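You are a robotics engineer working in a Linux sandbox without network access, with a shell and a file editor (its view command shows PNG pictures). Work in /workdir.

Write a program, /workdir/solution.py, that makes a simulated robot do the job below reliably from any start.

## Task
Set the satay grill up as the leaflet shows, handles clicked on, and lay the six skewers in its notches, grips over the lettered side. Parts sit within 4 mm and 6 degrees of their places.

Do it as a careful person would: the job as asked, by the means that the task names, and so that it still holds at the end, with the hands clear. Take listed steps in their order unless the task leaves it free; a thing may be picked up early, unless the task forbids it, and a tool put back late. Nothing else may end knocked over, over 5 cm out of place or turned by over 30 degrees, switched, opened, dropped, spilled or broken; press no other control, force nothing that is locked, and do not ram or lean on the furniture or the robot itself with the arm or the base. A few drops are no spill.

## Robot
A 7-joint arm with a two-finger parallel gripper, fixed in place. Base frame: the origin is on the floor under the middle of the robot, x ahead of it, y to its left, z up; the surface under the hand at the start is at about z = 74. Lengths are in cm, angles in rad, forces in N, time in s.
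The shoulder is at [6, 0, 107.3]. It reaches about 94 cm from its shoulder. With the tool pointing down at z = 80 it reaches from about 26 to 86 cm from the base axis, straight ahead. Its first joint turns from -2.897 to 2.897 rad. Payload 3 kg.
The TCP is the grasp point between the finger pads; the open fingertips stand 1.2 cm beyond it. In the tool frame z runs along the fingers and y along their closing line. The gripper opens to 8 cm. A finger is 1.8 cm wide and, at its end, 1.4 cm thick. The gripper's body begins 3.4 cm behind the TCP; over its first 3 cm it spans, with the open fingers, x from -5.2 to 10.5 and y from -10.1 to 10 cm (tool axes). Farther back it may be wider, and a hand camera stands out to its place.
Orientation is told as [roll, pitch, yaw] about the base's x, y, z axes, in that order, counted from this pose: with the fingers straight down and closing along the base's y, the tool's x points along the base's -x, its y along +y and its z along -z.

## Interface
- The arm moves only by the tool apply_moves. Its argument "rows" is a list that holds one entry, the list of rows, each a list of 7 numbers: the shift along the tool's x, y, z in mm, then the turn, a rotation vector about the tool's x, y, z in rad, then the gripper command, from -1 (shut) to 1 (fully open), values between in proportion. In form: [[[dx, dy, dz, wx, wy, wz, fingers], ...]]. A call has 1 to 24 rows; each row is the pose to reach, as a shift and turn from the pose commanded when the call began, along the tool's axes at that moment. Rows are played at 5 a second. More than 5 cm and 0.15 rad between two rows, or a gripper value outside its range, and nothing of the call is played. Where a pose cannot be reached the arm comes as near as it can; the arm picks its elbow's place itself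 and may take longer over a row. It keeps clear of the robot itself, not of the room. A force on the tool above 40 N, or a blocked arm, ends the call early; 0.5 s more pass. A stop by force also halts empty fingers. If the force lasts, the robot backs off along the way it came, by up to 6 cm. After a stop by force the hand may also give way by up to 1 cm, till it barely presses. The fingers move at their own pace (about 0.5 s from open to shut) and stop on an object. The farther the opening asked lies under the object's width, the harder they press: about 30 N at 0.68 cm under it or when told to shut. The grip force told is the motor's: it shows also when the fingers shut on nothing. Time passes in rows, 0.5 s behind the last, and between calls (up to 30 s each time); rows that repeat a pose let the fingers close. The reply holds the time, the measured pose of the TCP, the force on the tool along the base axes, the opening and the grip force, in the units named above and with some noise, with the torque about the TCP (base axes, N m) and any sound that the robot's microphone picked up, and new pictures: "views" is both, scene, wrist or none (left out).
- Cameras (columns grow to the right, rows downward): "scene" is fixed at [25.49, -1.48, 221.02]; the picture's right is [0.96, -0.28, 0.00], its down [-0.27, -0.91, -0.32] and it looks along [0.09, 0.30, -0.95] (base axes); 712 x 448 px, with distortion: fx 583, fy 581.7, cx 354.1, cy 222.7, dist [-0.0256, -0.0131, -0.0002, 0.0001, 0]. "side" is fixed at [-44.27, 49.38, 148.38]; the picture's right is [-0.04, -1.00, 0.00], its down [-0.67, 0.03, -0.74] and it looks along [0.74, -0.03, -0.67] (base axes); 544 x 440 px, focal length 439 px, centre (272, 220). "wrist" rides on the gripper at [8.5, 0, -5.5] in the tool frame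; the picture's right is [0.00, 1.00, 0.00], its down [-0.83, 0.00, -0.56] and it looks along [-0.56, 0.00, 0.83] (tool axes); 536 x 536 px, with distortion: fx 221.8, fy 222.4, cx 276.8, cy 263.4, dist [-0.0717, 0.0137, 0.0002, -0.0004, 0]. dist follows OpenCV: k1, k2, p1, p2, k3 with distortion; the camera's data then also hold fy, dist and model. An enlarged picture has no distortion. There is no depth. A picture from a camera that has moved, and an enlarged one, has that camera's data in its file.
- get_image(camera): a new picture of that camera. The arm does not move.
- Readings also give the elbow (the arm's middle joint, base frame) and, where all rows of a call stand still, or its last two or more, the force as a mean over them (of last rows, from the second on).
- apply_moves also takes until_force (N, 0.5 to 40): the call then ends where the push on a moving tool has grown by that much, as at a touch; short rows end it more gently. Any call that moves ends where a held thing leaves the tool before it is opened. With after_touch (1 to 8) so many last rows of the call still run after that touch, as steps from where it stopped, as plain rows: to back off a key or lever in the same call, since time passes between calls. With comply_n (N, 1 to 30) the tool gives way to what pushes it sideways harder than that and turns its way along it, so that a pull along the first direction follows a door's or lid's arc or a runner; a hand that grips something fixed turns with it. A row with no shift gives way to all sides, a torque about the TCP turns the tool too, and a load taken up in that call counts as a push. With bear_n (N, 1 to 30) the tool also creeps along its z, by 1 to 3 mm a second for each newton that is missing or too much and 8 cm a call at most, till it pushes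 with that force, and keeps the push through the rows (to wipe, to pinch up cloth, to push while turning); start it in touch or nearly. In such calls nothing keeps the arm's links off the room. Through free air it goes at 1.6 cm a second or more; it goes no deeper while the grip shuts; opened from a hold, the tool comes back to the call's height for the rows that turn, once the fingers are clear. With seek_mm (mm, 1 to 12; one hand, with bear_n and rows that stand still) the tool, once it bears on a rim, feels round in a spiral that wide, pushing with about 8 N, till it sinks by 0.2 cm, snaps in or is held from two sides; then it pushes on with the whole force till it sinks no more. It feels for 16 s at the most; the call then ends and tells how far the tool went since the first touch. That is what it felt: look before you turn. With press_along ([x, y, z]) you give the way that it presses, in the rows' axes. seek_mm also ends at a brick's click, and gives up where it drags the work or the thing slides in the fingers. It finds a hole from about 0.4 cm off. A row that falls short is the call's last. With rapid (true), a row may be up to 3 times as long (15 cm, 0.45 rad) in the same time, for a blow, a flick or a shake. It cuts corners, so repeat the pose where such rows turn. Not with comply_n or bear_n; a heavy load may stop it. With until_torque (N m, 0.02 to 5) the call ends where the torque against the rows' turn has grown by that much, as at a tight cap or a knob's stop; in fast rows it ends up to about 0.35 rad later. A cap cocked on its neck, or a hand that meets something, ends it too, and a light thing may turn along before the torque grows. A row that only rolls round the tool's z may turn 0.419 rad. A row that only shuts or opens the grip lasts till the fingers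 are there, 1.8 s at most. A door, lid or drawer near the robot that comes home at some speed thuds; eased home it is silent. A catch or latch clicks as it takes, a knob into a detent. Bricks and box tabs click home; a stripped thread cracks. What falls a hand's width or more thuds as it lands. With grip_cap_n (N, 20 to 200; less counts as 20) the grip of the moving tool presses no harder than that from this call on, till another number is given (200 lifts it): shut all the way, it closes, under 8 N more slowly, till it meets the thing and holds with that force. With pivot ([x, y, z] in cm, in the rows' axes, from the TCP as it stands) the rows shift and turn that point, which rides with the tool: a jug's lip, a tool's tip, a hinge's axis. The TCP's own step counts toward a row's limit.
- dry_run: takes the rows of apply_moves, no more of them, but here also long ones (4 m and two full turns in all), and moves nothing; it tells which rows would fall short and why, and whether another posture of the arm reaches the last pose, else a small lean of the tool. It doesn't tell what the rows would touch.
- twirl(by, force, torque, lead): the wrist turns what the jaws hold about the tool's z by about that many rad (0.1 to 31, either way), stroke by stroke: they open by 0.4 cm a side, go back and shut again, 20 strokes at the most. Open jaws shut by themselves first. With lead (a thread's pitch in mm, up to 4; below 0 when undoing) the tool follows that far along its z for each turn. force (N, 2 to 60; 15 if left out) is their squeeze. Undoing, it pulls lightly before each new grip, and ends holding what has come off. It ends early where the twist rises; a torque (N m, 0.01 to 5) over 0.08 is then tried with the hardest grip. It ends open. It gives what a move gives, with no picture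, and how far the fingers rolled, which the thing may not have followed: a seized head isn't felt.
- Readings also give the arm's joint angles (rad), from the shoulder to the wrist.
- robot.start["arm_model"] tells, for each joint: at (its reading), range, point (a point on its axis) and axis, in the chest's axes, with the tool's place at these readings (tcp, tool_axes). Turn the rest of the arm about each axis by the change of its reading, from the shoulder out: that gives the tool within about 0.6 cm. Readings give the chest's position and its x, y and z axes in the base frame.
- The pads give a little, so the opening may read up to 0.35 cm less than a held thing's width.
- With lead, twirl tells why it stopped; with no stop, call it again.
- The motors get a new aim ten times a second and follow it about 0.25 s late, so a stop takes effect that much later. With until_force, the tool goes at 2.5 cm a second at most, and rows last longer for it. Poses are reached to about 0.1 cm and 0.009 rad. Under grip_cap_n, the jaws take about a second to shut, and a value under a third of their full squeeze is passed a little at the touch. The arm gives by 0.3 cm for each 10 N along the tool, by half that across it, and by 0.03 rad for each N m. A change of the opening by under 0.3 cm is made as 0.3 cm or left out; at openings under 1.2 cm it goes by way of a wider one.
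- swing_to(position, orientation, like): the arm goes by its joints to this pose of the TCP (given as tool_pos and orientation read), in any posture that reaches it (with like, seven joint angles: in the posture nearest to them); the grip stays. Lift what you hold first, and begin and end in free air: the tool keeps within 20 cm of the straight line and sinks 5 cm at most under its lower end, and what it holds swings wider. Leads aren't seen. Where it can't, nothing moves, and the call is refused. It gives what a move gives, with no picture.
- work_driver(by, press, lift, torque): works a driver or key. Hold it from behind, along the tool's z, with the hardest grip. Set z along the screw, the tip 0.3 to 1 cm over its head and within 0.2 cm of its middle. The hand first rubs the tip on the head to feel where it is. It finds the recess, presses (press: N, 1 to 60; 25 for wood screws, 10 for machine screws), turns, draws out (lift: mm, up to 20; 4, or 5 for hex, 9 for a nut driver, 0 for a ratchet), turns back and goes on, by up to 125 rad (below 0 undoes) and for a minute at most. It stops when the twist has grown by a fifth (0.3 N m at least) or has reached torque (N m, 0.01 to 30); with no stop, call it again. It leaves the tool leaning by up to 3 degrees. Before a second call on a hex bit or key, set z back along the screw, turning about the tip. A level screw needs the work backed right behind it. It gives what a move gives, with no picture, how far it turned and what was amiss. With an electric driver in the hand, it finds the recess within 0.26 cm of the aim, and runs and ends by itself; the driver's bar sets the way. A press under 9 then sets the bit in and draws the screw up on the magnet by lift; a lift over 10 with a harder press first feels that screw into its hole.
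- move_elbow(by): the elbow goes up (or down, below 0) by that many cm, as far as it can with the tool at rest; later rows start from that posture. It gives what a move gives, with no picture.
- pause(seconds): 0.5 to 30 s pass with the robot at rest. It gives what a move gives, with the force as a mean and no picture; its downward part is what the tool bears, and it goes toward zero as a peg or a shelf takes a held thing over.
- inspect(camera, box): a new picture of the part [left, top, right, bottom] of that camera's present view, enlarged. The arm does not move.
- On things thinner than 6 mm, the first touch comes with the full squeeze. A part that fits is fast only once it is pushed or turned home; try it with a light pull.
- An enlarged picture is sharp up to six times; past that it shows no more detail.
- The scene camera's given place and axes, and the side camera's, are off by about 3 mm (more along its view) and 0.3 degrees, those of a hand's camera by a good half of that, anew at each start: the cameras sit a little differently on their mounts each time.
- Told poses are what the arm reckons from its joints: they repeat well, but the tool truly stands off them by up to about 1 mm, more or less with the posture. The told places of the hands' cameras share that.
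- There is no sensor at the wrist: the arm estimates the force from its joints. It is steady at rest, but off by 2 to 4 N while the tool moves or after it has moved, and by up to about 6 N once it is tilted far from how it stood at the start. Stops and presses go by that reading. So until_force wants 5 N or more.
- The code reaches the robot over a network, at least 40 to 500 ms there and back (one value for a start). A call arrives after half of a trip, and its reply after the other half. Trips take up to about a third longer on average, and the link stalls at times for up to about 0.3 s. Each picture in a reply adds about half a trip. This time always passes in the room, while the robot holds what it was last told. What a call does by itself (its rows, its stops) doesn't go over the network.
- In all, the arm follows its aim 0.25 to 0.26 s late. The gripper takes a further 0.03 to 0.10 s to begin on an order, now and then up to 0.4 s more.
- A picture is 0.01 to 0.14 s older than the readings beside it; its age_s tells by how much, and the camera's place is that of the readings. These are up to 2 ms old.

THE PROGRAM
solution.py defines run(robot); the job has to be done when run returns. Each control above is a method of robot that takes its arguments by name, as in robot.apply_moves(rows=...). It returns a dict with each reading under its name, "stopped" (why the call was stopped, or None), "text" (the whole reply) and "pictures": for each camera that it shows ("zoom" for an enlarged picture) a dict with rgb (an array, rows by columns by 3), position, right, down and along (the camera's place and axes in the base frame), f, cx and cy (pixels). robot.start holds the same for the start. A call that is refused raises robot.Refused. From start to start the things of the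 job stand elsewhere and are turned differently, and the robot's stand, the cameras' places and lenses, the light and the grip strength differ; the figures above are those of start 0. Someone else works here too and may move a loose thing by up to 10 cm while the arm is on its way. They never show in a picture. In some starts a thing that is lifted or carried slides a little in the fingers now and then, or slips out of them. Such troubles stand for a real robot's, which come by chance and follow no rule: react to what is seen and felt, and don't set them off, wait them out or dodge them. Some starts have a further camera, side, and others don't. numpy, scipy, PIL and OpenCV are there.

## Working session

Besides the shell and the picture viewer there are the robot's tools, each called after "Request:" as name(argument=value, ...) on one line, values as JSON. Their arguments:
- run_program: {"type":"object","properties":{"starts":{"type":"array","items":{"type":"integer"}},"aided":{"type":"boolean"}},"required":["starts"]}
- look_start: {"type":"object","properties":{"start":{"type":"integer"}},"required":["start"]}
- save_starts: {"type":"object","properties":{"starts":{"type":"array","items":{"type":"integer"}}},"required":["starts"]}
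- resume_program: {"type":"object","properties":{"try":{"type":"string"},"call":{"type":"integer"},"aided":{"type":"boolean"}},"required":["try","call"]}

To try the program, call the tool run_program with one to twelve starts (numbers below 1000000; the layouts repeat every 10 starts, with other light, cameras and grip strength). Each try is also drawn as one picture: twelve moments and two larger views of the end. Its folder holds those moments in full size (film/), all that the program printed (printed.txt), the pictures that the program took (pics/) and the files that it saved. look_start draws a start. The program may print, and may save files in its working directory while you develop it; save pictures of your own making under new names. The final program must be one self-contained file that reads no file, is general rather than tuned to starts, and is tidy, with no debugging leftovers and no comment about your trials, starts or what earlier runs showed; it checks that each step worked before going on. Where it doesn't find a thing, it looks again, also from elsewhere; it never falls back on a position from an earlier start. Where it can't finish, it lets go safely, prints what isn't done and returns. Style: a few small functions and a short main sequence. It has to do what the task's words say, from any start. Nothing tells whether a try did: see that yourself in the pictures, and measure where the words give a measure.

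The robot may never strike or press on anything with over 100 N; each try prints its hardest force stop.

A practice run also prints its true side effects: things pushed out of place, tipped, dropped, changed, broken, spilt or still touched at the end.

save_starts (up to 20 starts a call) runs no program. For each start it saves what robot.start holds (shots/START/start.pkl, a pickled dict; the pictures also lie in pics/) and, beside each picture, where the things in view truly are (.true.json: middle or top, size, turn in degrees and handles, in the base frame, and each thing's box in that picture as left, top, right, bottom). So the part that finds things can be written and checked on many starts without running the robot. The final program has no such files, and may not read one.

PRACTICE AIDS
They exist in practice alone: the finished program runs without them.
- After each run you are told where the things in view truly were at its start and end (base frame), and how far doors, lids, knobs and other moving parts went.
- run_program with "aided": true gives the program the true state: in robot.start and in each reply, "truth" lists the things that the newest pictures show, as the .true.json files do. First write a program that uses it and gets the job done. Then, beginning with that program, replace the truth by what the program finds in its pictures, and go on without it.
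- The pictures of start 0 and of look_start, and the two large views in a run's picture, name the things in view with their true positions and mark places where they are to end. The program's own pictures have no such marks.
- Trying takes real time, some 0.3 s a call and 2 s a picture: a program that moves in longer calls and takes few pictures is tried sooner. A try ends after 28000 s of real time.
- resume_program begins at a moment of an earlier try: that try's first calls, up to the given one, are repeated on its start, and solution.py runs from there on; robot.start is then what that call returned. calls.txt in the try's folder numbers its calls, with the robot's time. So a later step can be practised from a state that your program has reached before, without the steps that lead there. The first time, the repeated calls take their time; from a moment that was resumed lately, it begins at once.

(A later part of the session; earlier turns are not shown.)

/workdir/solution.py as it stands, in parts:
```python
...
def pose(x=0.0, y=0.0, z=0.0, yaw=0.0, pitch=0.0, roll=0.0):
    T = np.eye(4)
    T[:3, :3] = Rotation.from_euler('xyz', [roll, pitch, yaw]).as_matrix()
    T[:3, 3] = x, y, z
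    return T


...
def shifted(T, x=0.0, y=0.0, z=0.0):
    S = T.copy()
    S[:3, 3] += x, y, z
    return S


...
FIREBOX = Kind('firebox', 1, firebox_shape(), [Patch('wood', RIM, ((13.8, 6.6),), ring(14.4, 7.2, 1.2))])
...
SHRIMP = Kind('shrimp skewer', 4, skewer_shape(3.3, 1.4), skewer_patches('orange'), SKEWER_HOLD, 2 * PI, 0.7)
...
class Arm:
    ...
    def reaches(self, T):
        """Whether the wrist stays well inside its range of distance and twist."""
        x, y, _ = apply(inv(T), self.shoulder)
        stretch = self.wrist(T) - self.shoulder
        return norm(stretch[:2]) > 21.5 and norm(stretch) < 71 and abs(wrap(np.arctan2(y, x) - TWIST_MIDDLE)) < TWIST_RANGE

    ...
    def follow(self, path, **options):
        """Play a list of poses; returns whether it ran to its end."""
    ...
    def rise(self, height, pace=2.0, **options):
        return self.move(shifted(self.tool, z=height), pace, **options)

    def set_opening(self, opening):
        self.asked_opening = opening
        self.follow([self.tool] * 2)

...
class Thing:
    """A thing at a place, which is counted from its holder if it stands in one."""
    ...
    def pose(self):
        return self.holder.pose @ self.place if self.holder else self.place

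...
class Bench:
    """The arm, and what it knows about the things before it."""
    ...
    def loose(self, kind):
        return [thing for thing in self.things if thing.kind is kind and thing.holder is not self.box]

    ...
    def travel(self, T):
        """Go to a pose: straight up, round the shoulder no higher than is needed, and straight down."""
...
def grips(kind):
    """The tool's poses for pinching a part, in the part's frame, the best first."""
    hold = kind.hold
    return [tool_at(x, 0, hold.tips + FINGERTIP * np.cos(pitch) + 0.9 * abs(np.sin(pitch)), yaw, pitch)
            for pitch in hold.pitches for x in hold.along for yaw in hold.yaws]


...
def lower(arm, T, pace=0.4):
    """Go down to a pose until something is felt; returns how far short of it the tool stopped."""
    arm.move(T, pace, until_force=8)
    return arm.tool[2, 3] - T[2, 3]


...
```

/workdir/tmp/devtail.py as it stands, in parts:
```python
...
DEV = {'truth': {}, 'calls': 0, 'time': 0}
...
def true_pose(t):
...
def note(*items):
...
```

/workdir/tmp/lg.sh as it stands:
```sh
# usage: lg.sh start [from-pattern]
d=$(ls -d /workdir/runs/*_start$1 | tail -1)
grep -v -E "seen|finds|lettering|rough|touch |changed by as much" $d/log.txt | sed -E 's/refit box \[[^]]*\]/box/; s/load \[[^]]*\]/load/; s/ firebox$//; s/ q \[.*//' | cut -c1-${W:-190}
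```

Request:
run_program(starts=[30,37,31,33,35,39], aided=true)

```text
start 30: the program ran to its end; ended at 245 s after 167 calls; force stops 0; side effects: none; picture: runs/016_start30/film.png
truly, at the start (base frame, cm): grill firebox middle [39.8, 41.1, 79.1], turned -46.0 degrees; fire grate middle [20.2, 57.0, 76.2], turned 46.0 degrees; charcoal log middle [9.3, 65.1, 75.7], turned 103.0 degrees; charcoal log middle [36.2, 80.6, 75.7], turned 87.0 degrees; charcoal log middle [12.3, 75.1, 75.7], turned -147.0 degrees; charcoal log middle [23.5, 80.1, 75.7], turned 25.0 degrees; notched rail middle [27.5, 29.0, 76.3], turned -41.0 degrees; notched rail middle [30.4, 32.3, 76.3], turned -41.0 degrees; shrimp skewer middle [47.5, 7.2, 75.4], turned -123.0 degrees; vegetable skewer middle [72.4, 19.7, 75.6], turned -150.0 degrees; shrimp skewer middle [56.6, 9.7, 75.5], turned 45.0 degrees; shrimp skewer middle [60.2, 13.3, 75.5], turned 45.0 degrees; vegetable skewer middle [67.7, 38.6, 74.8], turned -143.0 degrees; shrimp skewer middle [63.8, 16.9, 75.5], turned 45.0 degrees; grill handle middle [-5.2, 65.8, 75.2], turned -88.0 degrees; grill handle middle [3.4, 53.8, 75.2], turned 150.0 degrees
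truly, at the end (base frame, cm): grill firebox middle [39.8, 41.1, 79.1], turned -46.0 degrees; fire grate middle [39.8, 41.1, 80.4], turned -46.0 degrees; charcoal log middle [33.2, 47.8, 80.5], turned 135.0 degrees; charcoal log middle [36.2, 80.6, 75.7], turned 87.0 degrees; charcoal log middle [46.3, 34.4, 80.5], turned -46.0 degrees; charcoal log middle [22.8, 77.4, 75.7], turned 26.0 degrees; notched rail middle [27.5, 29.0, 76.3], turned -41.0 degrees; notched rail middle [30.4, 32.3, 76.3], turned -41.0 degrees; shrimp skewer middle [47.5, 7.2, 75.4], turned -123.0 degrees; vegetable skewer middle [72.4, 19.7, 75.6], turned -150.0 degrees; shrimp skewer middle [56.6, 9.7, 75.5], turned 45.0 degrees; shrimp skewer middle [60.2, 13.3, 75.5], turned 45.0 degrees; vegetable skewer middle [67.7, 38.6, 74.8], turned -143.0 degrees; shrimp skewer middle [63.8, 16.9, 75.5], turned 45.0 degrees; grill handle middle [51.2, 29.4, 81.7], turned -45.0 degrees; grill handle middle [28.4, 52.8, 81.7], turned 134.0 degrees
Not done: the arm was stopped on its way

start 37: the program ran to its end; ended at 89 s after 38 calls; force stops 0; side effects: none; picture: runs/016_start37/film.png
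truly, at the start (base frame, cm): grill firebox middle [41.3, 49.9, 79.1], turned -36.0 degrees; fire grate middle [19.9, 65.1, 76.2], turned 44.0 degrees; charcoal log middle [-0.3, 80.8, 75.7], turned 137.0 degrees; charcoal log middle [16.7, 78.6, 75.7], turned 50.0 degrees; charcoal log middle [45.9, 65.3, 75.7], turned -144.0 degrees; charcoal log middle [30.0, 83.1, 75.7], turned 132.0 degrees; notched rail middle [28.7, 35.7, 76.3], turned -45.0 degrees; notched rail middle [31.8, 38.8, 76.3], turned -45.0 degrees; shrimp skewer middle [46.1, 13.1, 74.7], turned 46.0 degrees; vegetable skewer middle [68.1, 29.4, 75.6], turned 51.0 degrees; shrimp skewer middle [58.3, 13.1, 75.5], turned -129.0 degrees; shrimp skewer middle [61.7, 21.4, 75.5], turned 51.0 degrees; vegetable skewer middle [74.7, 31.7, 75.6], turned -138.0 degrees; shrimp skewer middle [64.9, 25.4, 75.5], turned 51.0 degrees; grill handle middle [2.3, 64.5, 75.2], turned 83.0 degrees; grill handle middle [10.4, 48.2, 75.2], turned -137.0 degrees
truly, at the end (base frame, cm): grill firebox middle [41.3, 49.9, 79.1], turned -36.0 degrees; fire grate middle [19.9, 65.1, 76.2], turned 44.0 degrees; charcoal log middle [-0.3, 80.8, 75.7], turned 137.0 degrees; charcoal log middle [16.7, 78.6, 75.7], turned 50.0 degrees; charcoal log middle [45.9, 65.3, 75.7], turned -144.0 degrees; charcoal log middle [30.0, 83.1, 75.7], turned 132.0 degrees; notched rail middle [28.7, 35.7, 76.3], turned -45.0 degrees; notched rail middle [31.8, 38.8, 76.3], turned -45.0 degrees; shrimp skewer middle [46.1, 13.1, 74.7], turned 46.0 degrees; vegetable skewer middle [68.1, 29.4, 75.6], turned 51.0 degrees; shrimp skewer middle [58.3, 13.1, 75.5], turned -129.0 degrees; shrimp skewer middle [61.7, 21.4, 75.5], turned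 51.0 degrees; vegetable skewer middle [74.7, 31.7, 75.6], turned -138.0 degrees; shrimp skewer middle [64.9, 25.4, 75.5], turned 51.0 degrees; grill handle middle [2.3, 64.5, 75.2], turned 83.0 degrees; grill handle middle [10.1, 48.7, 75.2], turned -140.0 degrees
Not done: the arm was stopped on its way

start 31: the program ran to its end; ended at 498 s after 324 calls; force stops 0; side effects: sg skewer0 broken; picture: runs/016_start31/film.png
truly, at the start (base frame, cm): grill firebox middle [55.6, 33.3, 79.1], turned -47.0 degrees; fire grate middle [35.1, 54.7, 76.2], turned 60.0 degrees; charcoal log middle [18.4, 62.1, 75.7], turned -41.0 degrees; charcoal log middle [37.6, 77.8, 75.7], turned -71.0 degrees; charcoal log middle [22.8, 72.0, 75.7], turned 49.0 degrees; charcoal log middle [55.1, 50.7, 75.7], turned -134.0 degrees; notched rail middle [42.3, 22.3, 76.3], turned -46.0 degrees; notched rail middle [45.4, 25.4, 76.3], turned -46.0 degrees; shrimp skewer middle [64.1, -4.0, 75.1], turned -128.0 degrees; vegetable skewer middle [81.6, 13.4, 75.6], turned 45.0 degrees; shrimp skewer middle [70.7, 2.6, 75.5], turned 45.0 degrees; shrimp skewer middle [74.4, 6.2, 75.5], turned 45.0 degrees; vegetable skewer middle [86.1, 15.3, 75.6], turned -132.0 degrees; shrimp skewer middle [78.0, 9.8, 75.5], turned 45.0 degrees; grill handle middle [9.9, 56.2, 75.2], turned 31.0 degrees; grill handle middle [18.1, 44.9, 75.2], turned 59.0 degrees
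truly, at the end (base frame, cm): grill firebox middle [55.6, 33.3, 79.1], turned -47.0 degrees; fire grate middle [55.6, 33.4, 80.4], turned -47.0 degrees; charcoal log middle [48.5, 39.6, 80.5], turned 134.0 degrees; charcoal log middle [58.2, 30.6, 80.5], turned -47.0 degrees; charcoal log middle [62.3, 26.5, 80.5], turned -43.0 degrees; charcoal log middle [53.0, 36.1, 80.5], turned 133.0 degrees; notched rail middle [51.0, 29.0, 84.0], turned 132.0 degrees; notched rail middle [60.4, 37.4, 84.0], turned 133.0 degrees; shrimp skewer middle [63.8, -4.5, 74.7], turned -131.0 degrees; vegetable skewer middle [81.6, 13.4, 75.6], turned 45.0 degrees; shrimp skewer middle [70.7, 2.6, 75.5], turned 45.0 degrees; shrimp skewer middle [74.4, 6.2, 75.5], turned 45.0 degrees; vegetable skewer middle [86.1, 15.3, 75.6], turned -132.0 degrees; shrimp skewer middle [78.0, 9.8, 75.5], turned 45.0 degrees; grill handle middle [66.6, 21.3, 81.7], turned -48.0 degrees; grill handle middle [44.6, 45.3, 81.7], turned -47.0 degrees
Not done: the shrimp skewer was not caught

start 33: the program ran to its end; ended at 709 s after 432 calls; force stops 0; side effects: sg skewer0 broken; sg skewer2 broken; sg skewer3 broken; sg skewer5 broken; picture: runs/016_start33/film.png
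truly, at the start (base frame, cm): grill firebox middle [52.0, 14.6, 79.1], turned -92.0 degrees; fire grate middle [53.0, 41.7, 76.2], turned 0.0 degrees; charcoal log middle [44.6, 60.5, 75.7], turned -143.0 degrees; charcoal log middle [71.4, 31.9, 75.7], turned 77.0 degrees; charcoal log middle [56.3, 57.8, 75.7], turned -175.0 degrees; charcoal log middle [66.7, 57.7, 75.7], turned 74.0 degrees; notched rail middle [35.3, 18.3, 76.3], turned -91.0 degrees; notched rail middle [39.7, 18.2, 76.3], turned -91.0 degrees; shrimp skewer middle [36.0, -12.8, 75.5], turned 2.0 degrees; vegetable skewer middle [69.2, 13.7, 74.8], turned -163.0 degrees; shrimp skewer middle [42.3, -18.3, 75.5], turned -3.0 degrees; shrimp skewer middle [47.4, -18.5, 75.5], turned -3.0 degrees; vegetable skewer middle [60.3, -21.4, 75.6], turned 2.0 degrees; shrimp skewer middle [52.5, -18.7, 75.5], turned -3.0 degrees; grill handle middle [34.5, 48.6, 75.2], turned -21.0 degrees; grill handle middle [33.1, 63.1, 75.2], turned 53.0 degrees
truly, at the end (base frame, cm): grill firebox middle [52.0, 14.6, 79.1], turned -92.0 degrees; fire grate middle [52.1, 14.6, 80.4], turned -92.0 degrees; charcoal log middle [52.3, 24.2, 80.5], turned 85.0 degrees; charcoal log middle [51.8, 5.1, 80.5], turned -94.0 degrees; charcoal log middle [52.2, 18.4, 80.5], turned 88.0 degrees; charcoal log middle [51.9, 10.9, 80.5], turned -91.0 degrees; notched rail middle [45.7, 14.7, 84.0], turned -92.0 degrees; notched rail middle [58.4, 14.5, 84.0], turned 88.0 degrees; shrimp skewer middle [49.9, 26.0, 85.1], turned -91.0 degrees; vegetable skewer middle [48.8, 8.0, 85.1], turned -91.0 degrees; shrimp skewer middle [49.5, 16.9, 85.1], turned -92.0 degrees; shrimp skewer middle [49.6, 12.5, 85.1], turned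 -91.0 degrees; vegetable skewer middle [49.8, 21.4, 85.1], turned -92.0 degrees; shrimp skewer middle [49.4, 3.4, 85.1], turned -92.0 degrees; grill handle middle [52.5, 30.9, 81.7], turned -92.0 degrees; grill handle middle [51.6, -1.7, 81.7], turned -93.0 degrees

start 35: the program ran to its end; ended at 111 s after 60 calls; force stops 0; side effects: none; picture: runs/016_start35/film.png
truly, at the start (base frame, cm): grill firebox middle [47.7, 41.4, 79.1], turned -40.0 degrees; fire grate middle [31.5, 60.9, 76.2], turned 46.0 degrees; charcoal log middle [5.0, 70.5, 75.7], turned -13.0 degrees; charcoal log middle [19.4, 74.0, 75.7], turned -112.0 degrees; charcoal log middle [51.2, 59.7, 75.7], turned -41.0 degrees; charcoal log middle [44.1, 78.2, 75.7], turned -141.0 degrees; notched rail middle [33.6, 29.8, 76.3], turned -44.0 degrees; notched rail middle [36.6, 33.0, 76.3], turned -44.0 degrees; shrimp skewer middle [60.2, 1.9, 75.5], turned 45.0 degrees; vegetable skewer middle [74.5, 16.4, 75.6], turned 45.0 degrees; shrimp skewer middle [63.8, 5.6, 75.5], turned 45.0 degrees; shrimp skewer middle [67.3, 9.2, 75.5], turned 45.0 degrees; vegetable skewer middle [82.7, 22.6, 75.4], turned -103.0 degrees; shrimp skewer middle [70.9, 12.8, 75.5], turned 45.0 degrees; grill handle middle [9.2, 56.0, 75.2], turned 76.0 degrees; grill handle middle [18.1, 43.9, 75.2], turned 54.0 degrees
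truly, at the end (base frame, cm): grill firebox middle [47.7, 41.4, 79.1], turned -40.0 degrees; fire grate middle [31.5, 60.9, 76.2], turned 46.0 degrees; charcoal log middle [5.0, 70.5, 75.7], turned -13.0 degrees; charcoal log middle [19.4, 74.0, 75.7], turned -112.0 degrees; charcoal log middle [51.2, 59.7, 75.7], turned -41.0 degrees; charcoal log middle [44.1, 78.2, 75.7], turned -141.0 degrees; notched rail middle [33.6, 29.8, 76.3], turned -44.0 degrees; notched rail middle [36.6, 33.0, 76.3], turned -44.0 degrees; shrimp skewer middle [60.2, 1.9, 75.5], turned 45.0 degrees; vegetable skewer middle [74.5, 16.4, 75.6], turned 45.0 degrees; shrimp skewer middle [63.8, 5.6, 75.5], turned 45.0 degrees; shrimp skewer middle [67.3, 9.2, 75.5], turned 45.0 degrees; vegetable skewer middle [82.7, 22.6, 75.4], turned -103.0 degrees; shrimp skewer middle [70.9, 12.8, 75.5], turned 45.0 degrees; grill handle middle [4.0, 61.9, 75.2], turned 76.0 degrees; grill handle middle [35.2, 51.9, 81.7], turned -40.0 degrees
Not done: the handle is not where it was

start 39: the program ran to its end; ended at 634 s after 477 calls; force stops 0; side effects: sg skewer0 broken; sg skewer2 broken; sg skewer3 broken; sg skewer5 broken; picture: runs/016_start39/film.png
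truly, at the start (base frame, cm): grill firebox middle [39.6, 45.7, 79.1], turned 137.0 degrees; fire grate middle [15.9, 58.4, 76.2], turned 41.0 degrees; charcoal log middle [-11.6, 60.9, 75.7], turned 38.0 degrees; charcoal log middle [-1.9, 75.0, 75.7], turned 41.0 degrees; charcoal log middle [35.2, 78.9, 75.7], turned 78.0 degrees; charcoal log middle [17.1, 80.9, 75.7], turned -49.0 degrees; notched rail middle [23.8, 24.9, 76.3], turned -44.0 degrees; notched rail middle [26.9, 28.0, 76.3], turned -44.0 degrees; shrimp skewer middle [46.9, 5.8, 75.5], turned 45.0 degrees; vegetable skewer middle [61.2, 20.3, 75.6], turned 45.0 degrees; shrimp skewer middle [50.5, 9.4, 75.5], turned 45.0 degrees; shrimp skewer middle [54.0, 13.0, 75.5], turned 45.0 degrees; vegetable skewer middle [75.8, 29.5, 74.9], turned 101.0 degrees; shrimp skewer middle [57.6, 16.7, 75.5], turned 45.0 degrees; grill handle middle [6.2, 63.3, 75.2], turned 143.0 degrees; grill handle middle [21.5, 41.7, 75.2], turned -137.0 degrees
truly, at the end (base frame, cm): grill firebox middle [39.4, 45.6, 79.1], turned 135.0 degrees; fire grate middle [39.4, 45.5, 80.4], turned 136.0 degrees; charcoal log middle [47.0, 38.7, 80.5], turned 136.0 degrees; charcoal log middle [32.8, 52.2, 80.5], turned 133.0 degrees; charcoal log middle [36.8, 48.1, 80.5], turned 135.0 degrees; charcoal log middle [41.8, 43.0, 80.5], turned 138.0 degrees; notched rail middle [43.9, 50.1, 84.0], turned -45.0 degrees; notched rail middle [34.5, 41.0, 85.5], turned -46.0 degrees; shrimp skewer middle [49.7, 40.2, 85.7], turned 133.0 degrees; vegetable skewer middle [45.9, 43.9, 85.8], turned 112.0 degrees; shrimp skewer middle [43.8, 45.4, 84.8], turned -27.0 degrees; shrimp skewer middle [40.1, 49.6, 85.3], turned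 133.0 degrees; vegetable skewer middle [36.5, 52.1, 85.6], turned 135.0 degrees; shrimp skewer middle [33.0, 55.1, 85.5], turned 137.0 degrees; grill handle middle [51.0, 34.1, 81.7], turned -45.0 degrees; grill handle middle [27.7, 57.0, 81.7], turned -45.0 degrees
```

```bash
cd /workdir && sh tmp/lg.sh 31 | tail -7; echo; sh tmp/lg.sh 33 | grep -n -A22 "PLAN shrimp" | head -24 | cut -d- -f2-;  sh tmp/lg.sh 33 | grep pinch; sh tmp/lg.sh 30 | tail -8; sh tmp/lg.sh 37 | tail -5; sh tmp/lg.sh 35 | tail -5
```

```text
[306 470s] pinch rail stand 0.001 1.920 42.300
[310 483s] PLAN shrimp skewer [66.08 -5.54 74.85 -38.21 0.15 0.02] grip [-12.9 0. 0.7 0. 0. 0.] 2.160 None
[313 488s] locate [66.08 -5.55 74.92 -38.31 -0.26 0.02] s=0.99 n=91 err=[0.1 0. -0.2 -0.3] tilt=21 shrimp skewer
[315 490s] locate [66.06 -5.53 74.96 -38.12 -0.15 0.04] s=0.94 n=70 err=[0.1 0. -0.1 -0.1] tilt=21 shrimp skewer
[320 496s] pinch shrimp skewer -0.038 0.890 42.200
[321 498s] TROUBLE the shrimp skewer was not caught
[321 498s] END

10.43 75.58 91.19 -0.76 -0.01] grip [-11.6 0. 0.7 0. 0. 0.] 2.960 None
[279 476s] locate [36.03 -10.4 75.54 91.42 0.05 0.] s=0.99 n=91 err=[0. -0.1 0. -0.6] shrimp skewer
[281 478s] locate [36.01 -10.29 75.52 91.47 -0.01 0.] s=0.99 n=80 err=[0.1 -0.1 0. -0.5] shrimp skewer
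[284 484s] pinch shrimp skewer -0.066 1.080 30.900
[287 490s] load s=0.68 n=40 err=[0.2 0. 0. -0.3] shrimp skewer moved [0.03 -0.04 0.01 -0.44 0.09 -0.01]
[287 490s] load s=0.71 n=38 err=[0.7 0. 0.4 0.4] shrimp skewer moved [0.48 -0.01 0.32 0.27 -3.3 -0.03]
[287 490s] load s=0.68 n=38 err=[0.7 0. 0.4 0.3] shrimp skewer moved [0.5 -0.02 0.32 0.2 -3.4 -0.03]
[287 490s] box s=0.78 n=138 err=[0. 0.2 0.1 0.3]
[289 492s] load s=0.70 n=40 err=[0.2 0. 0.1 -1.2] shrimp skewer moved [-0.05 -0.08 0. -0.4 -0.11 0.]
[289 492s] load s=0.81 n=39 err=[1. 0. 0.5 -0.7] shrimp skewer moved [0.78 -0.04 0.43 0.1 -6.01 -0.01]
[289 492s] load s=0.76 n=38 err=[0.9 0. 0.5 -0.7] shrimp skewer moved [0.61 -0.03 0.39 0.13 -5.05 0.]
[289 492s] box s=0.79 n=139 err=[0. 0.1 0.1 0.3]
[294 497s] load s=0.73 n=34 err=[0.2 -0.1 0. -0.7] shrimp skewer moved [0.01 0.01 0. -0.06 0.04 0.01]
[294 497s] load s=0.83 n=35 err=[0.8 -0.1 0.4 -0.4] shrimp skewer moved [0.59 0.03 0.44 0.25 -4.48 0.]
[294 497s] load s=0.82 n=38 err=[1. 0. 0.5 -0.2] shrimp skewer moved [0.75 0.07 0.48 0.41 -5.37 -0.03]
[294 497s] box s=0.90 n=92 err=[0. 0.2 0.1 0.3]
[294 497s] lowered 0.034
[294 497s] sits shrimp skewer [0.03 0.06 0.1] [-0.11 -0.27 -0.02]
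[299 503s] box s=0.83 n=236 err=[0. 0.1 0.1 0.3]
[299 503s] locate [52.6 25.91 85.01 -1.32 -0.64 0.] s=0.97 n=83 err=[0.3 0. 0. -0.3] shrimp skewer
[299 503s] sits shrimp skewer [0.16 0.11 -0.04] [0. -0.64 0.37]
15.95 75.63 87.21 -0.82 -0.01] grip [-11.6 0. 0.7 0. 0. 0.] 2.960 None
[302 510s] locate [42.45 -15.88 75.54 87.32 0.15 0.] s=1.00 n=91 err=[0. 0. 0. 0.3] shrimp skewer
[304 512s] locate [42.44 -15.83 75.53 87.29 0.06 0.] s=0.99 n=84 err=[0.1 0. 0. 0.3] shrimp skewer
[35 89s] pinch handle -0.027 2.160 30.200
[61 127s] pinch handle -0.036 2.120 30.900
[88 170s] pinch grate 0.010 1.010 31.000
[110 205s] pinch log -0.049 3.820 31.400
[132 238s] pinch log -0.009 3.780 31.400
[153 274s] pinch log -0.069 3.820 31.300
[190 335s] pinch log -0.034 3.780 31.500
[212 370s] pinch rail stand -0.059 1.940 31.300
[225 394s] pinch rail 0.044 0.290 31.200
[246 422s] pinch rail 0.031 0.290 30.700
[272 459s] pinch rail stand -0.039 1.940 31.000
[284 484s] pinch shrimp skewer -0.066 1.080 30.900
[307 518s] pinch shrimp skewer 0.036 1.010 31.300
[332 554s] pinch vegetable skewer 0.015 1.220 30.900
[356 590s] pinch shrimp skewer -0.073 1.040 31.200
[381 625s] pinch shrimp skewer -0.037 1.080 30.500
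[414 689s] pinch vegetable skewer 0.023 1.150 31.000
[148 223s] locate [23.48 80.08 74.03 114.46 -0.02 0.01] s=0.94 n=78 err=[0. 0. 0. -0.5] log
[153 232s] PLAN log [22.89 77.07 74.03 114.46 -0.02 0.01] grip [-3.3 0. 2.4 0. 0. 0.] 5.500 None
[155 236s] locate [22.88 77.28 74.03 114.52 0. 0.01] s=0.99 n=100 err=[0.1 0. 0. 0.5] log
[157 238s] locate [22.89 77.28 74.02 114.49 0. 0.01] s=0.99 n=100 err=[0.1 0. 0. 0.5] log
[163 244s] pinch log 0.016 3.780 34.800
[164 245s] reply stopped in row 3: the held thing left the tool; the commanded pose is now the measured one at [24.16 74.26 81.45 -65.41 -0.11 179.77] off [0.02 0.05 0.03 0. 0. 0.] F [-0.3, 
[164 245s] TROUBLE the arm was stopped on its way
[164 245s] END
[30 80s] locate [10.42 48.29 74.07 133.17 0.13 0.03] s=1.00 n=102 err=[0. 0.1 0.1 0.2] handle
[34 86s] pinch handle -0.014 2.150 36.800
[35 88s] reply stopped in row 3: the held thing left the tool; the commanded pose is now the measured one at [10.43 48.27 81.51 -46.62 -0.63 -179.71] off [0.03 -0.02 -0.02 0. 0. 0.] F [0.2, 
[35 88s] TROUBLE the arm was stopped on its way
[35 88s] END
[53 104s] PLAN handle [9.11 56.1 74.04 165.4 0.27 -0.08] grip [0. 0. 2.4 0. 0. 0.] 3.800 None
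[55 108s] locate [9.14 55.99 74.08 166.05 0.01 0.01] s=0.97 n=162 err=[0. 0. 0.1 0.] handle
[57 110s] locate [0.63 62.73 74.08 155.38 0. 0.] s=0.49 n=87 err=[3.5 0. 0.1 -10.6] handle
[57 110s] TROUBLE the handle is not where it was
[57 110s] END
```

View /workdir/runs/016_start33/film.png

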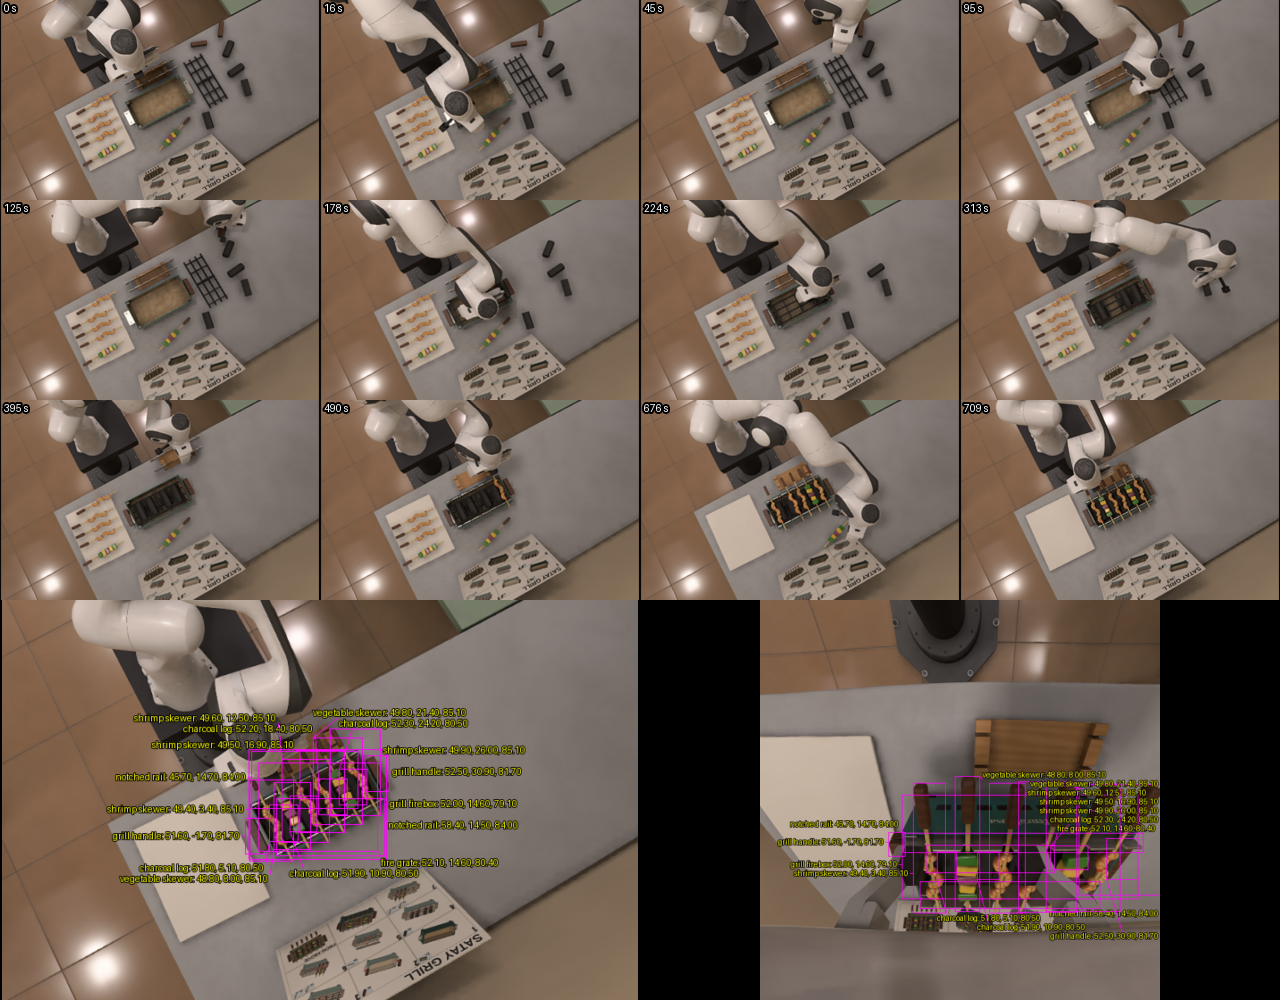

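```bash
cd /workdir && cat > tmp/exp6.py <<'EOF'
def run(robot):
    bench=Bench(robot); arm=bench.arm
    DEV['truth']=tr=robot.start.get('truth',[])
    for t in tr:
        k,T=true_pose(t)
        if k is FIREBOX: bench.box=Thing(k,T); bench.things.append(bench.box); bench.centre=T[:3,3].copy()
        elif k: bench.things.append(Thing(k,T))
    sh=sorted(bench.loose(SHRIMP),key=lambda t:t.pose[0,3])
    for t,(cap,op) in zip(sh,((20,0),(24,0),(200,1.26),(20,1.2))):
        T=[t.pose@g for g in grips(SHRIMP) if arm.reaches(t.pose@g)][0]
        arm.asked_opening=3; bench.travel(shifted(T,z=2)); lower(arm,T)
        arm.asked_opening=op; arm.follow([arm.tool]*2,grip_cap_n=cap); note(t.pose,cap,op,arm.opening,arm.reply['finger_force'])
        arm.follow([arm.tool]*5); note(arm.opening,arm.reply['finger_force'])
        arm.rise(3); note(arm.opening,arm.reply['finger_force'],[ (u['centre'],u['tilt']) for u in robot.get_image(camera='wrist')['truth'] if 'shrimp' in u['name'] and u['centre'][2]>76])
        arm.rise(-3,0.5); arm.set_opening(3); arm.rise(5)
EOF
cat src/[a-y]_*.py tmp/devtail.py tmp/exp6.py > solution.py
```

```text
(no output)
```

Request:
run_program(starts=[33], aided=true)

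```text
start 33: the program ran to its end; ended at 61 s after 40 calls; force stops 0; side effects: none; picture: runs/017_start33/film.png
truly, at the start (base frame, cm): grill firebox middle [52.0, 14.6, 79.1], turned -92.0 degrees; fire grate middle [53.0, 41.7, 76.2], turned 0.0 degrees; charcoal log middle [44.6, 60.5, 75.7], turned -143.0 degrees; charcoal log middle [71.4, 31.9, 75.7], turned 77.0 degrees; charcoal log middle [56.3, 57.8, 75.7], turned -175.0 degrees; charcoal log middle [66.7, 57.7, 75.7], turned 74.0 degrees; notched rail middle [35.3, 18.3, 76.3], turned -91.0 degrees; notched rail middle [39.7, 18.2, 76.3], turned -91.0 degrees; shrimp skewer middle [36.0, -12.8, 75.5], turned 2.0 degrees; vegetable skewer middle [69.2, 13.7, 74.8], turned -163.0 degrees; shrimp skewer middle [42.3, -18.3, 75.5], turned -3.0 degrees; shrimp skewer middle [47.4, -18.5, 75.5], turned -3.0 degrees; vegetable skewer middle [60.3, -21.4, 75.6], turned 2.0 degrees; shrimp skewer middle [52.5, -18.7, 75.5], turned -3.0 degrees; grill handle middle [34.5, 48.6, 75.2], turned -21.0 degrees; grill handle middle [33.1, 63.1, 75.2], turned 53.0 degrees
truly, at the end (base frame, cm): grill firebox middle [52.0, 14.6, 79.1], turned -92.0 degrees; fire grate middle [53.0, 41.7, 76.2], turned 0.0 degrees; charcoal log middle [44.6, 60.5, 75.7], turned -143.0 degrees; charcoal log middle [71.4, 31.9, 75.7], turned 77.0 degrees; charcoal log middle [56.3, 57.8, 75.7], turned -175.0 degrees; charcoal log middle [66.7, 57.7, 75.7], turned 74.0 degrees; notched rail middle [35.3, 18.3, 76.3], turned -91.0 degrees; notched rail middle [39.7, 18.2, 76.3], turned -91.0 degrees; shrimp skewer middle [36.1, -12.8, 75.5], turned 2.0 degrees; vegetable skewer middle [69.2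, 13.7, 74.8], turned -163.0 degrees; shrimp skewer middle [42.3, -18.2, 75.5], turned -3.0 degrees; shrimp skewer middle [47.4, -18.5, 75.5], turned -3.0 degrees; vegetable skewer middle [60.3, -21.4, 75.6], turned 2.0 degrees; shrimp skewer middle [52.5, -18.8, 75.5], turned -3.0 degrees; grill handle middle [34.5, 48.6, 75.2], turned -21.0 degrees; grill handle middle [33.1, 63.1, 75.2], turned 53.0 degrees
```

```bash
cd /workdir && sh tmp/lg.sh 33
```

```text
[4 9s] [35.92 -10.4 75.5 92. 0. 0.] 20 0 1.260 16.600
[5 11s] 1.260 16.500
[6 12s] 1.260 16.700 [([36.1, -12.8, 78.5], 0)]
[13 23s] [42.43 -15.9 75.5 87. 0. 0.] 24 0 1.220 19.900
[14 25s] 1.220 19.800
[15 26s] 1.220 19.300 [([42.3, -18.3, 78.5], 0)]
[22 37s] [47.53 -16.1 75.5 87. 0. 0.] 200 1.260 1.370 3.700
[23 39s] 1.370 4.100
[24 40s] 1.370 4.400 [([47.3, -18.7, 76.9], 10)]
[31 53s] [52.63 -16.3 75.5 87. 0. 0.] 20 1.200 1.330 6.500
[32 54s] 1.330 6.800
[33 56s] 1.330 6.600 [([52.5, -18.8, 78.5], 0)]
```

```bash
cd /workdir && ls runs/016_start39 runs/016_start39/film | head -40; cat runs/016_start39/printed.txt | head; sh tmp/lg.sh 39 | grep -A60 "PLAN rail" | grep -v "box s=" | head -64 | cut -c1-170
```

```text
runs/016_start39:
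calls.txt
film
film.png
log.txt
looks.txt
pics
printed.txt
solution.py
truth.json
truths.txt

runs/016_start39/film:
00_0s.png
01_20s.png
02_72s.png
03_98s.png
04_127s.png
05_160s.png
06_212s.png
07_272s.png
08_347s.png
09_430s.png
10_561s.png
11_634s.png
[242 370s] PLAN rail [23.93 24.71 74.58 136.1 -0.1 -0.02] grip [0. 0. 3.5 0. 0. 0.] 1.900 None
[244 374s] locate [25.43 26.35 74.09 136.18 -0.16 0.] s=0.99 n=158 rail stand
[244 374s] locate [23.91 24.74 74.59 136.18 -0.16 0.] s=0.98 n=427 err=[0.2 0. 0.1 0.2] rail
[246 376s] locate [25.42 26.37 74.11 136.11 -0.31 0.03] s=0.98 n=107 rail stand
[246 376s] locate [23.9 24.74 74.6 136.17 -0.28 0.03] s=0.97 n=394 err=[0.2 0. 0.1 0.2] rail
[250 382s] pinch rail 0.006 0.270 44.100
[253 386s] load s=0.99 n=248 err=[0.2 0. 0.1 0.4] rail moved [0.01 0.02 0. -0.03 0.01 0.]
[255 388s] load s=0.98 n=240 err=[0.2 0. 0.1 -0.1] rail moved [0.02 -0.01 0. 0.03 0.02 0.02]
[260 392s] load s=0.98 n=236 err=[0.2 0. 0.1 -0.3] rail moved [0.01 -0.01 0. 0.08 0.02 0.01]
[260 392s] lowered 0.036
[260 392s] sits rail [-0.02 -0.05 0.05] [0.03 -0.07 0.]
[265 397s] locate [44.06 50.18 82.22 136.67 0. 0.] s=0.99 n=413 err=[0.1 0. 0. -0.3] rail
[265 397s] sits rail [0.02 -0.04 0.] [0. -0.01 -0.05]
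[265 397s] PLAN rail [26.95 27.95 74.61 136.11 -0.31 0.03] grip [0. 0. 3.5 0. 0. 0.] 1.900 None
[268 401s] locate [25.44 26.35 74.04 136.29 -0.09 -0.01] s=1.00 n=154 rail stand
[268 401s] locate [26.94 27.93 74.54 136.2 -0.09 0.03] s=0.97 n=396 err=[0.1 0. 0. 0.2] rail
[270 403s] locate [25.42 26.36 74.06 136.33 -0.24 -0.04] s=0.97 n=102 rail stand
[270 403s] locate [26.94 27.94 74.56 136.22 -0.24 -0.01] s=0.98 n=393 err=[0.1 0. 0.1 0.2] rail
[273 407s] pinch rail 0.054 0.290 44.100
[276 411s] load s=0.98 n=244 err=[0.1 -0.1 0.1 -0.3] tilt=1 rail moved [0. -0.04 0. -0.02 0.02 0.04]
[278 412s] load s=0.96 n=240 err=[0.2 -0.1 0. -0.3] tilt=1 rail moved [0.01 0.05 0. 0.04 0.02 0.]
[281 415s] load s=1.00 n=240 err=[0.1 0. 0.1 -0.3] rail moved [0.03 0.01 0. -0.01 0.03 0.01]
[281 415s] lowered 0.006
[281 415s] sits rail [0.04 -0.02 0.01] [-0.24 -0.05 0.06]
[286 420s] locate [35.34 40.99 82.22 136.67 0. 0.] s=0.98 n=413 err=[0.1 0. 0. -0.3] rail
[286 420s] sits rail [0.01 0.01 -0.] [0. -0. 0.06]
[286 420s] PLAN shrimp skewer [45.21 7.2 75.39 135.49 0.22 0.03] grip [-11.6 0. 0.7 0. 0. 0.] 2.960 None
[289 426s] locate [45.06 7.48 75.42 135.44 -0.12 0.03] s=1.00 n=91 err=[0.1 0.1 -0.1 0.4] shrimp skewer
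[291 428s] locate [45.01 7.46 75.46 135.52 0.02 0.03] s=0.99 n=78 err=[0.1 0.2 0. 0.5] shrimp skewer
[295 434s] pinch shrimp skewer 0.040 0.940 43.700
[298 439s] load s=0.54 n=42 err=[0.1 0.1 0.1 0.9] tilt=1 shrimp skewer moved [-0.01 0. 0. 0.66 0. 0.]
[298 439s] load s=0.65 n=42 err=[0.2 0.1 0.3 -0.4] tilt=1 shrimp skewer moved [0.11 -0.04 0.28 -0.57 -1.71 0.01]
[298 439s] load s=0.62 n=40 err=[0.2 0.2 0.3 0.7] tilt=1 shrimp skewer moved [0.02 0.02 0.28 0.49 -1.37 0.]
[300 441s] load s=0.68 n=42 err=[0.2 0.2 0. 1.] tilt=1 shrimp skewer moved [0.01 0.09 0. 0.22 -0.01 0.]
[300 441s] load s=0.66 n=42 err=[0.6 0.2 0.1 0.8] tilt=1 shrimp skewer moved [0.5 0.1 0.15 0.01 -2.84 -0.01]
[300 441s] load s=0.63 n=40 err=[0.5 0.1 0.1 -0.5] tilt=1 shrimp skewer moved [0.37 -0.01 0.13 -1.26 -2.33 0.03]
[305 445s] load s=0.67 n=37 err=[0.2 0.2 0. 1.4] shrimp skewer moved [-0.01 0.08 0. 0.56 -0.04 0.]
[305 445s] load s=0.67 n=39 err=[0.9 0.2 -0.2 0.8] shrimp skewer moved [0.68 0.05 -0.19 0.02 -2.52 0.01]
[305 445s] load s=0.61 n=35 err=[0.3 0.1 0.2 -0.2] shrimp skewer moved [0.15 -0.02 0.2 -1. -1.72 0.03]
[305 445s] lowered 0.036
[305 445s] sits shrimp skewer [0.02 0.11 0.] [-0.05 0.18 0.65]
[310 450s] locate [47.71 37.82 84.97 -134.11 -0.74 0.01] s=0.82 n=84 err=[0.3 0.1 0. -0.1] shrimp skewer
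[310 450s] sits shrimp skewer [0.1 -0.05 -0.03] [0. -0.74 -0.82]
[310 450s] PLAN shrimp skewer [48.81 10.92 75.48 135.39 -0.12 0.] grip [-11.6 0. 0.7 0. 0. 0.] 2.960 None
[313 455s] locate [48.66 11.13 75.48 135.48 -0.23 0.] s=1.00 n=91 err=[0.1 0.1 0. 0.5] shrimp skewer
[315 458s] locate [48.59 11.11 75.5 135.5 -0.16 -0.01] s=0.99 n=80 err=[0.2 0.1 0. 0.5] shrimp skewer
[319 463s] pinch shrimp skewer -0.040 0.940 43.700
[322 469s] load s=0.27 n=36 err=[0. 0.2 1.4 -0.4] tilt=2 shrimp skewer moved [0. 0.1 0. -0.72 0. 0.]
[322 469s] load s=0.58 n=35 err=[0.3 0.1 1. 1.5] tilt=2 shrimp skewer moved [0.32 -0.01 -0.34 1.25 -3.85 0.08]
[322 469s] load s=0.60 n=41 err=[0.2 0.1 0.8 1.4] tilt=2 shrimp skewer moved [0.22 -0.03 -0.53 1.1 -2.39 -0.2]
[324 470s] load s=0.61 n=40 err=[0.3 0.2 0.7 0.9] tilt=5 shrimp skewer moved [0. 0.07 0. -0.24 -0.04 0.01]
[324 470s] load s=0.42 n=40 err=[1.1 0.3 0.5 0.6] tilt=5 shrimp skewer moved [0.77 0.18 -0.19 -0.56 -2.5 0.]
[324 470s] load s=0.44 n=42 err=[0.7 0.3 0.6 0.7] tilt=5 shrimp skewer moved [0.4 0.19 -0.07 -0.54 -1.65 0.01]
[327 473s] load s=0.54 n=34 err=[0.2 0.1 -0.1 0.6] tilt=1 shrimp skewer moved [0.03 0.03 0. 0.1 0.05 0.]
[327 473s] load s=0.64 n=29 err=[1.6 0.2 -0.4 -0.1] tilt=1 shrimp skewer moved [1.44 0.07 -0.25 -0.58 -8.71 0.02]
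[327 473s] load s=0.78 n=25 err=[1.6 0.2 -0.4 -0.1] tilt=1 shrimp skewer moved [1.37 0.07 -0.24 -0.54 -7.5 0.08]
[327 473s] lowered -0.027
[327 473s] sits shrimp skewer [1.33 0.04 -0.34] [0.32 -7.26 -0.65]
[330 475s] load s=0.62 n=42 err=[1.5 0.2 -0.8 -0.4] tilt=7 shrimp skewer moved [0.02 -0.02 0. -0.35 0.02 0.]
[330 475s] load s=0.72 n=52 err=[2.4 0.2 -1. -0.1] tilt=7 shrimp skewer moved [0.85 -0.09 -0.21 -0.12 -6.5 0.05]
[330 475s] load s=0.72 n=41 err=[2.3 0.3 -0.7 0.2] tilt=7 shrimp skewer moved [0.8 0.03 0.14 0.23 -0.78 -0.07]
[335 480s] load s=0.58 n=40 err=[1.4 0.2 -1. 0.2] tilt=7 shrimp skewer moved [0.01 -0.07 0. -0.33 -0.01 0.]
```

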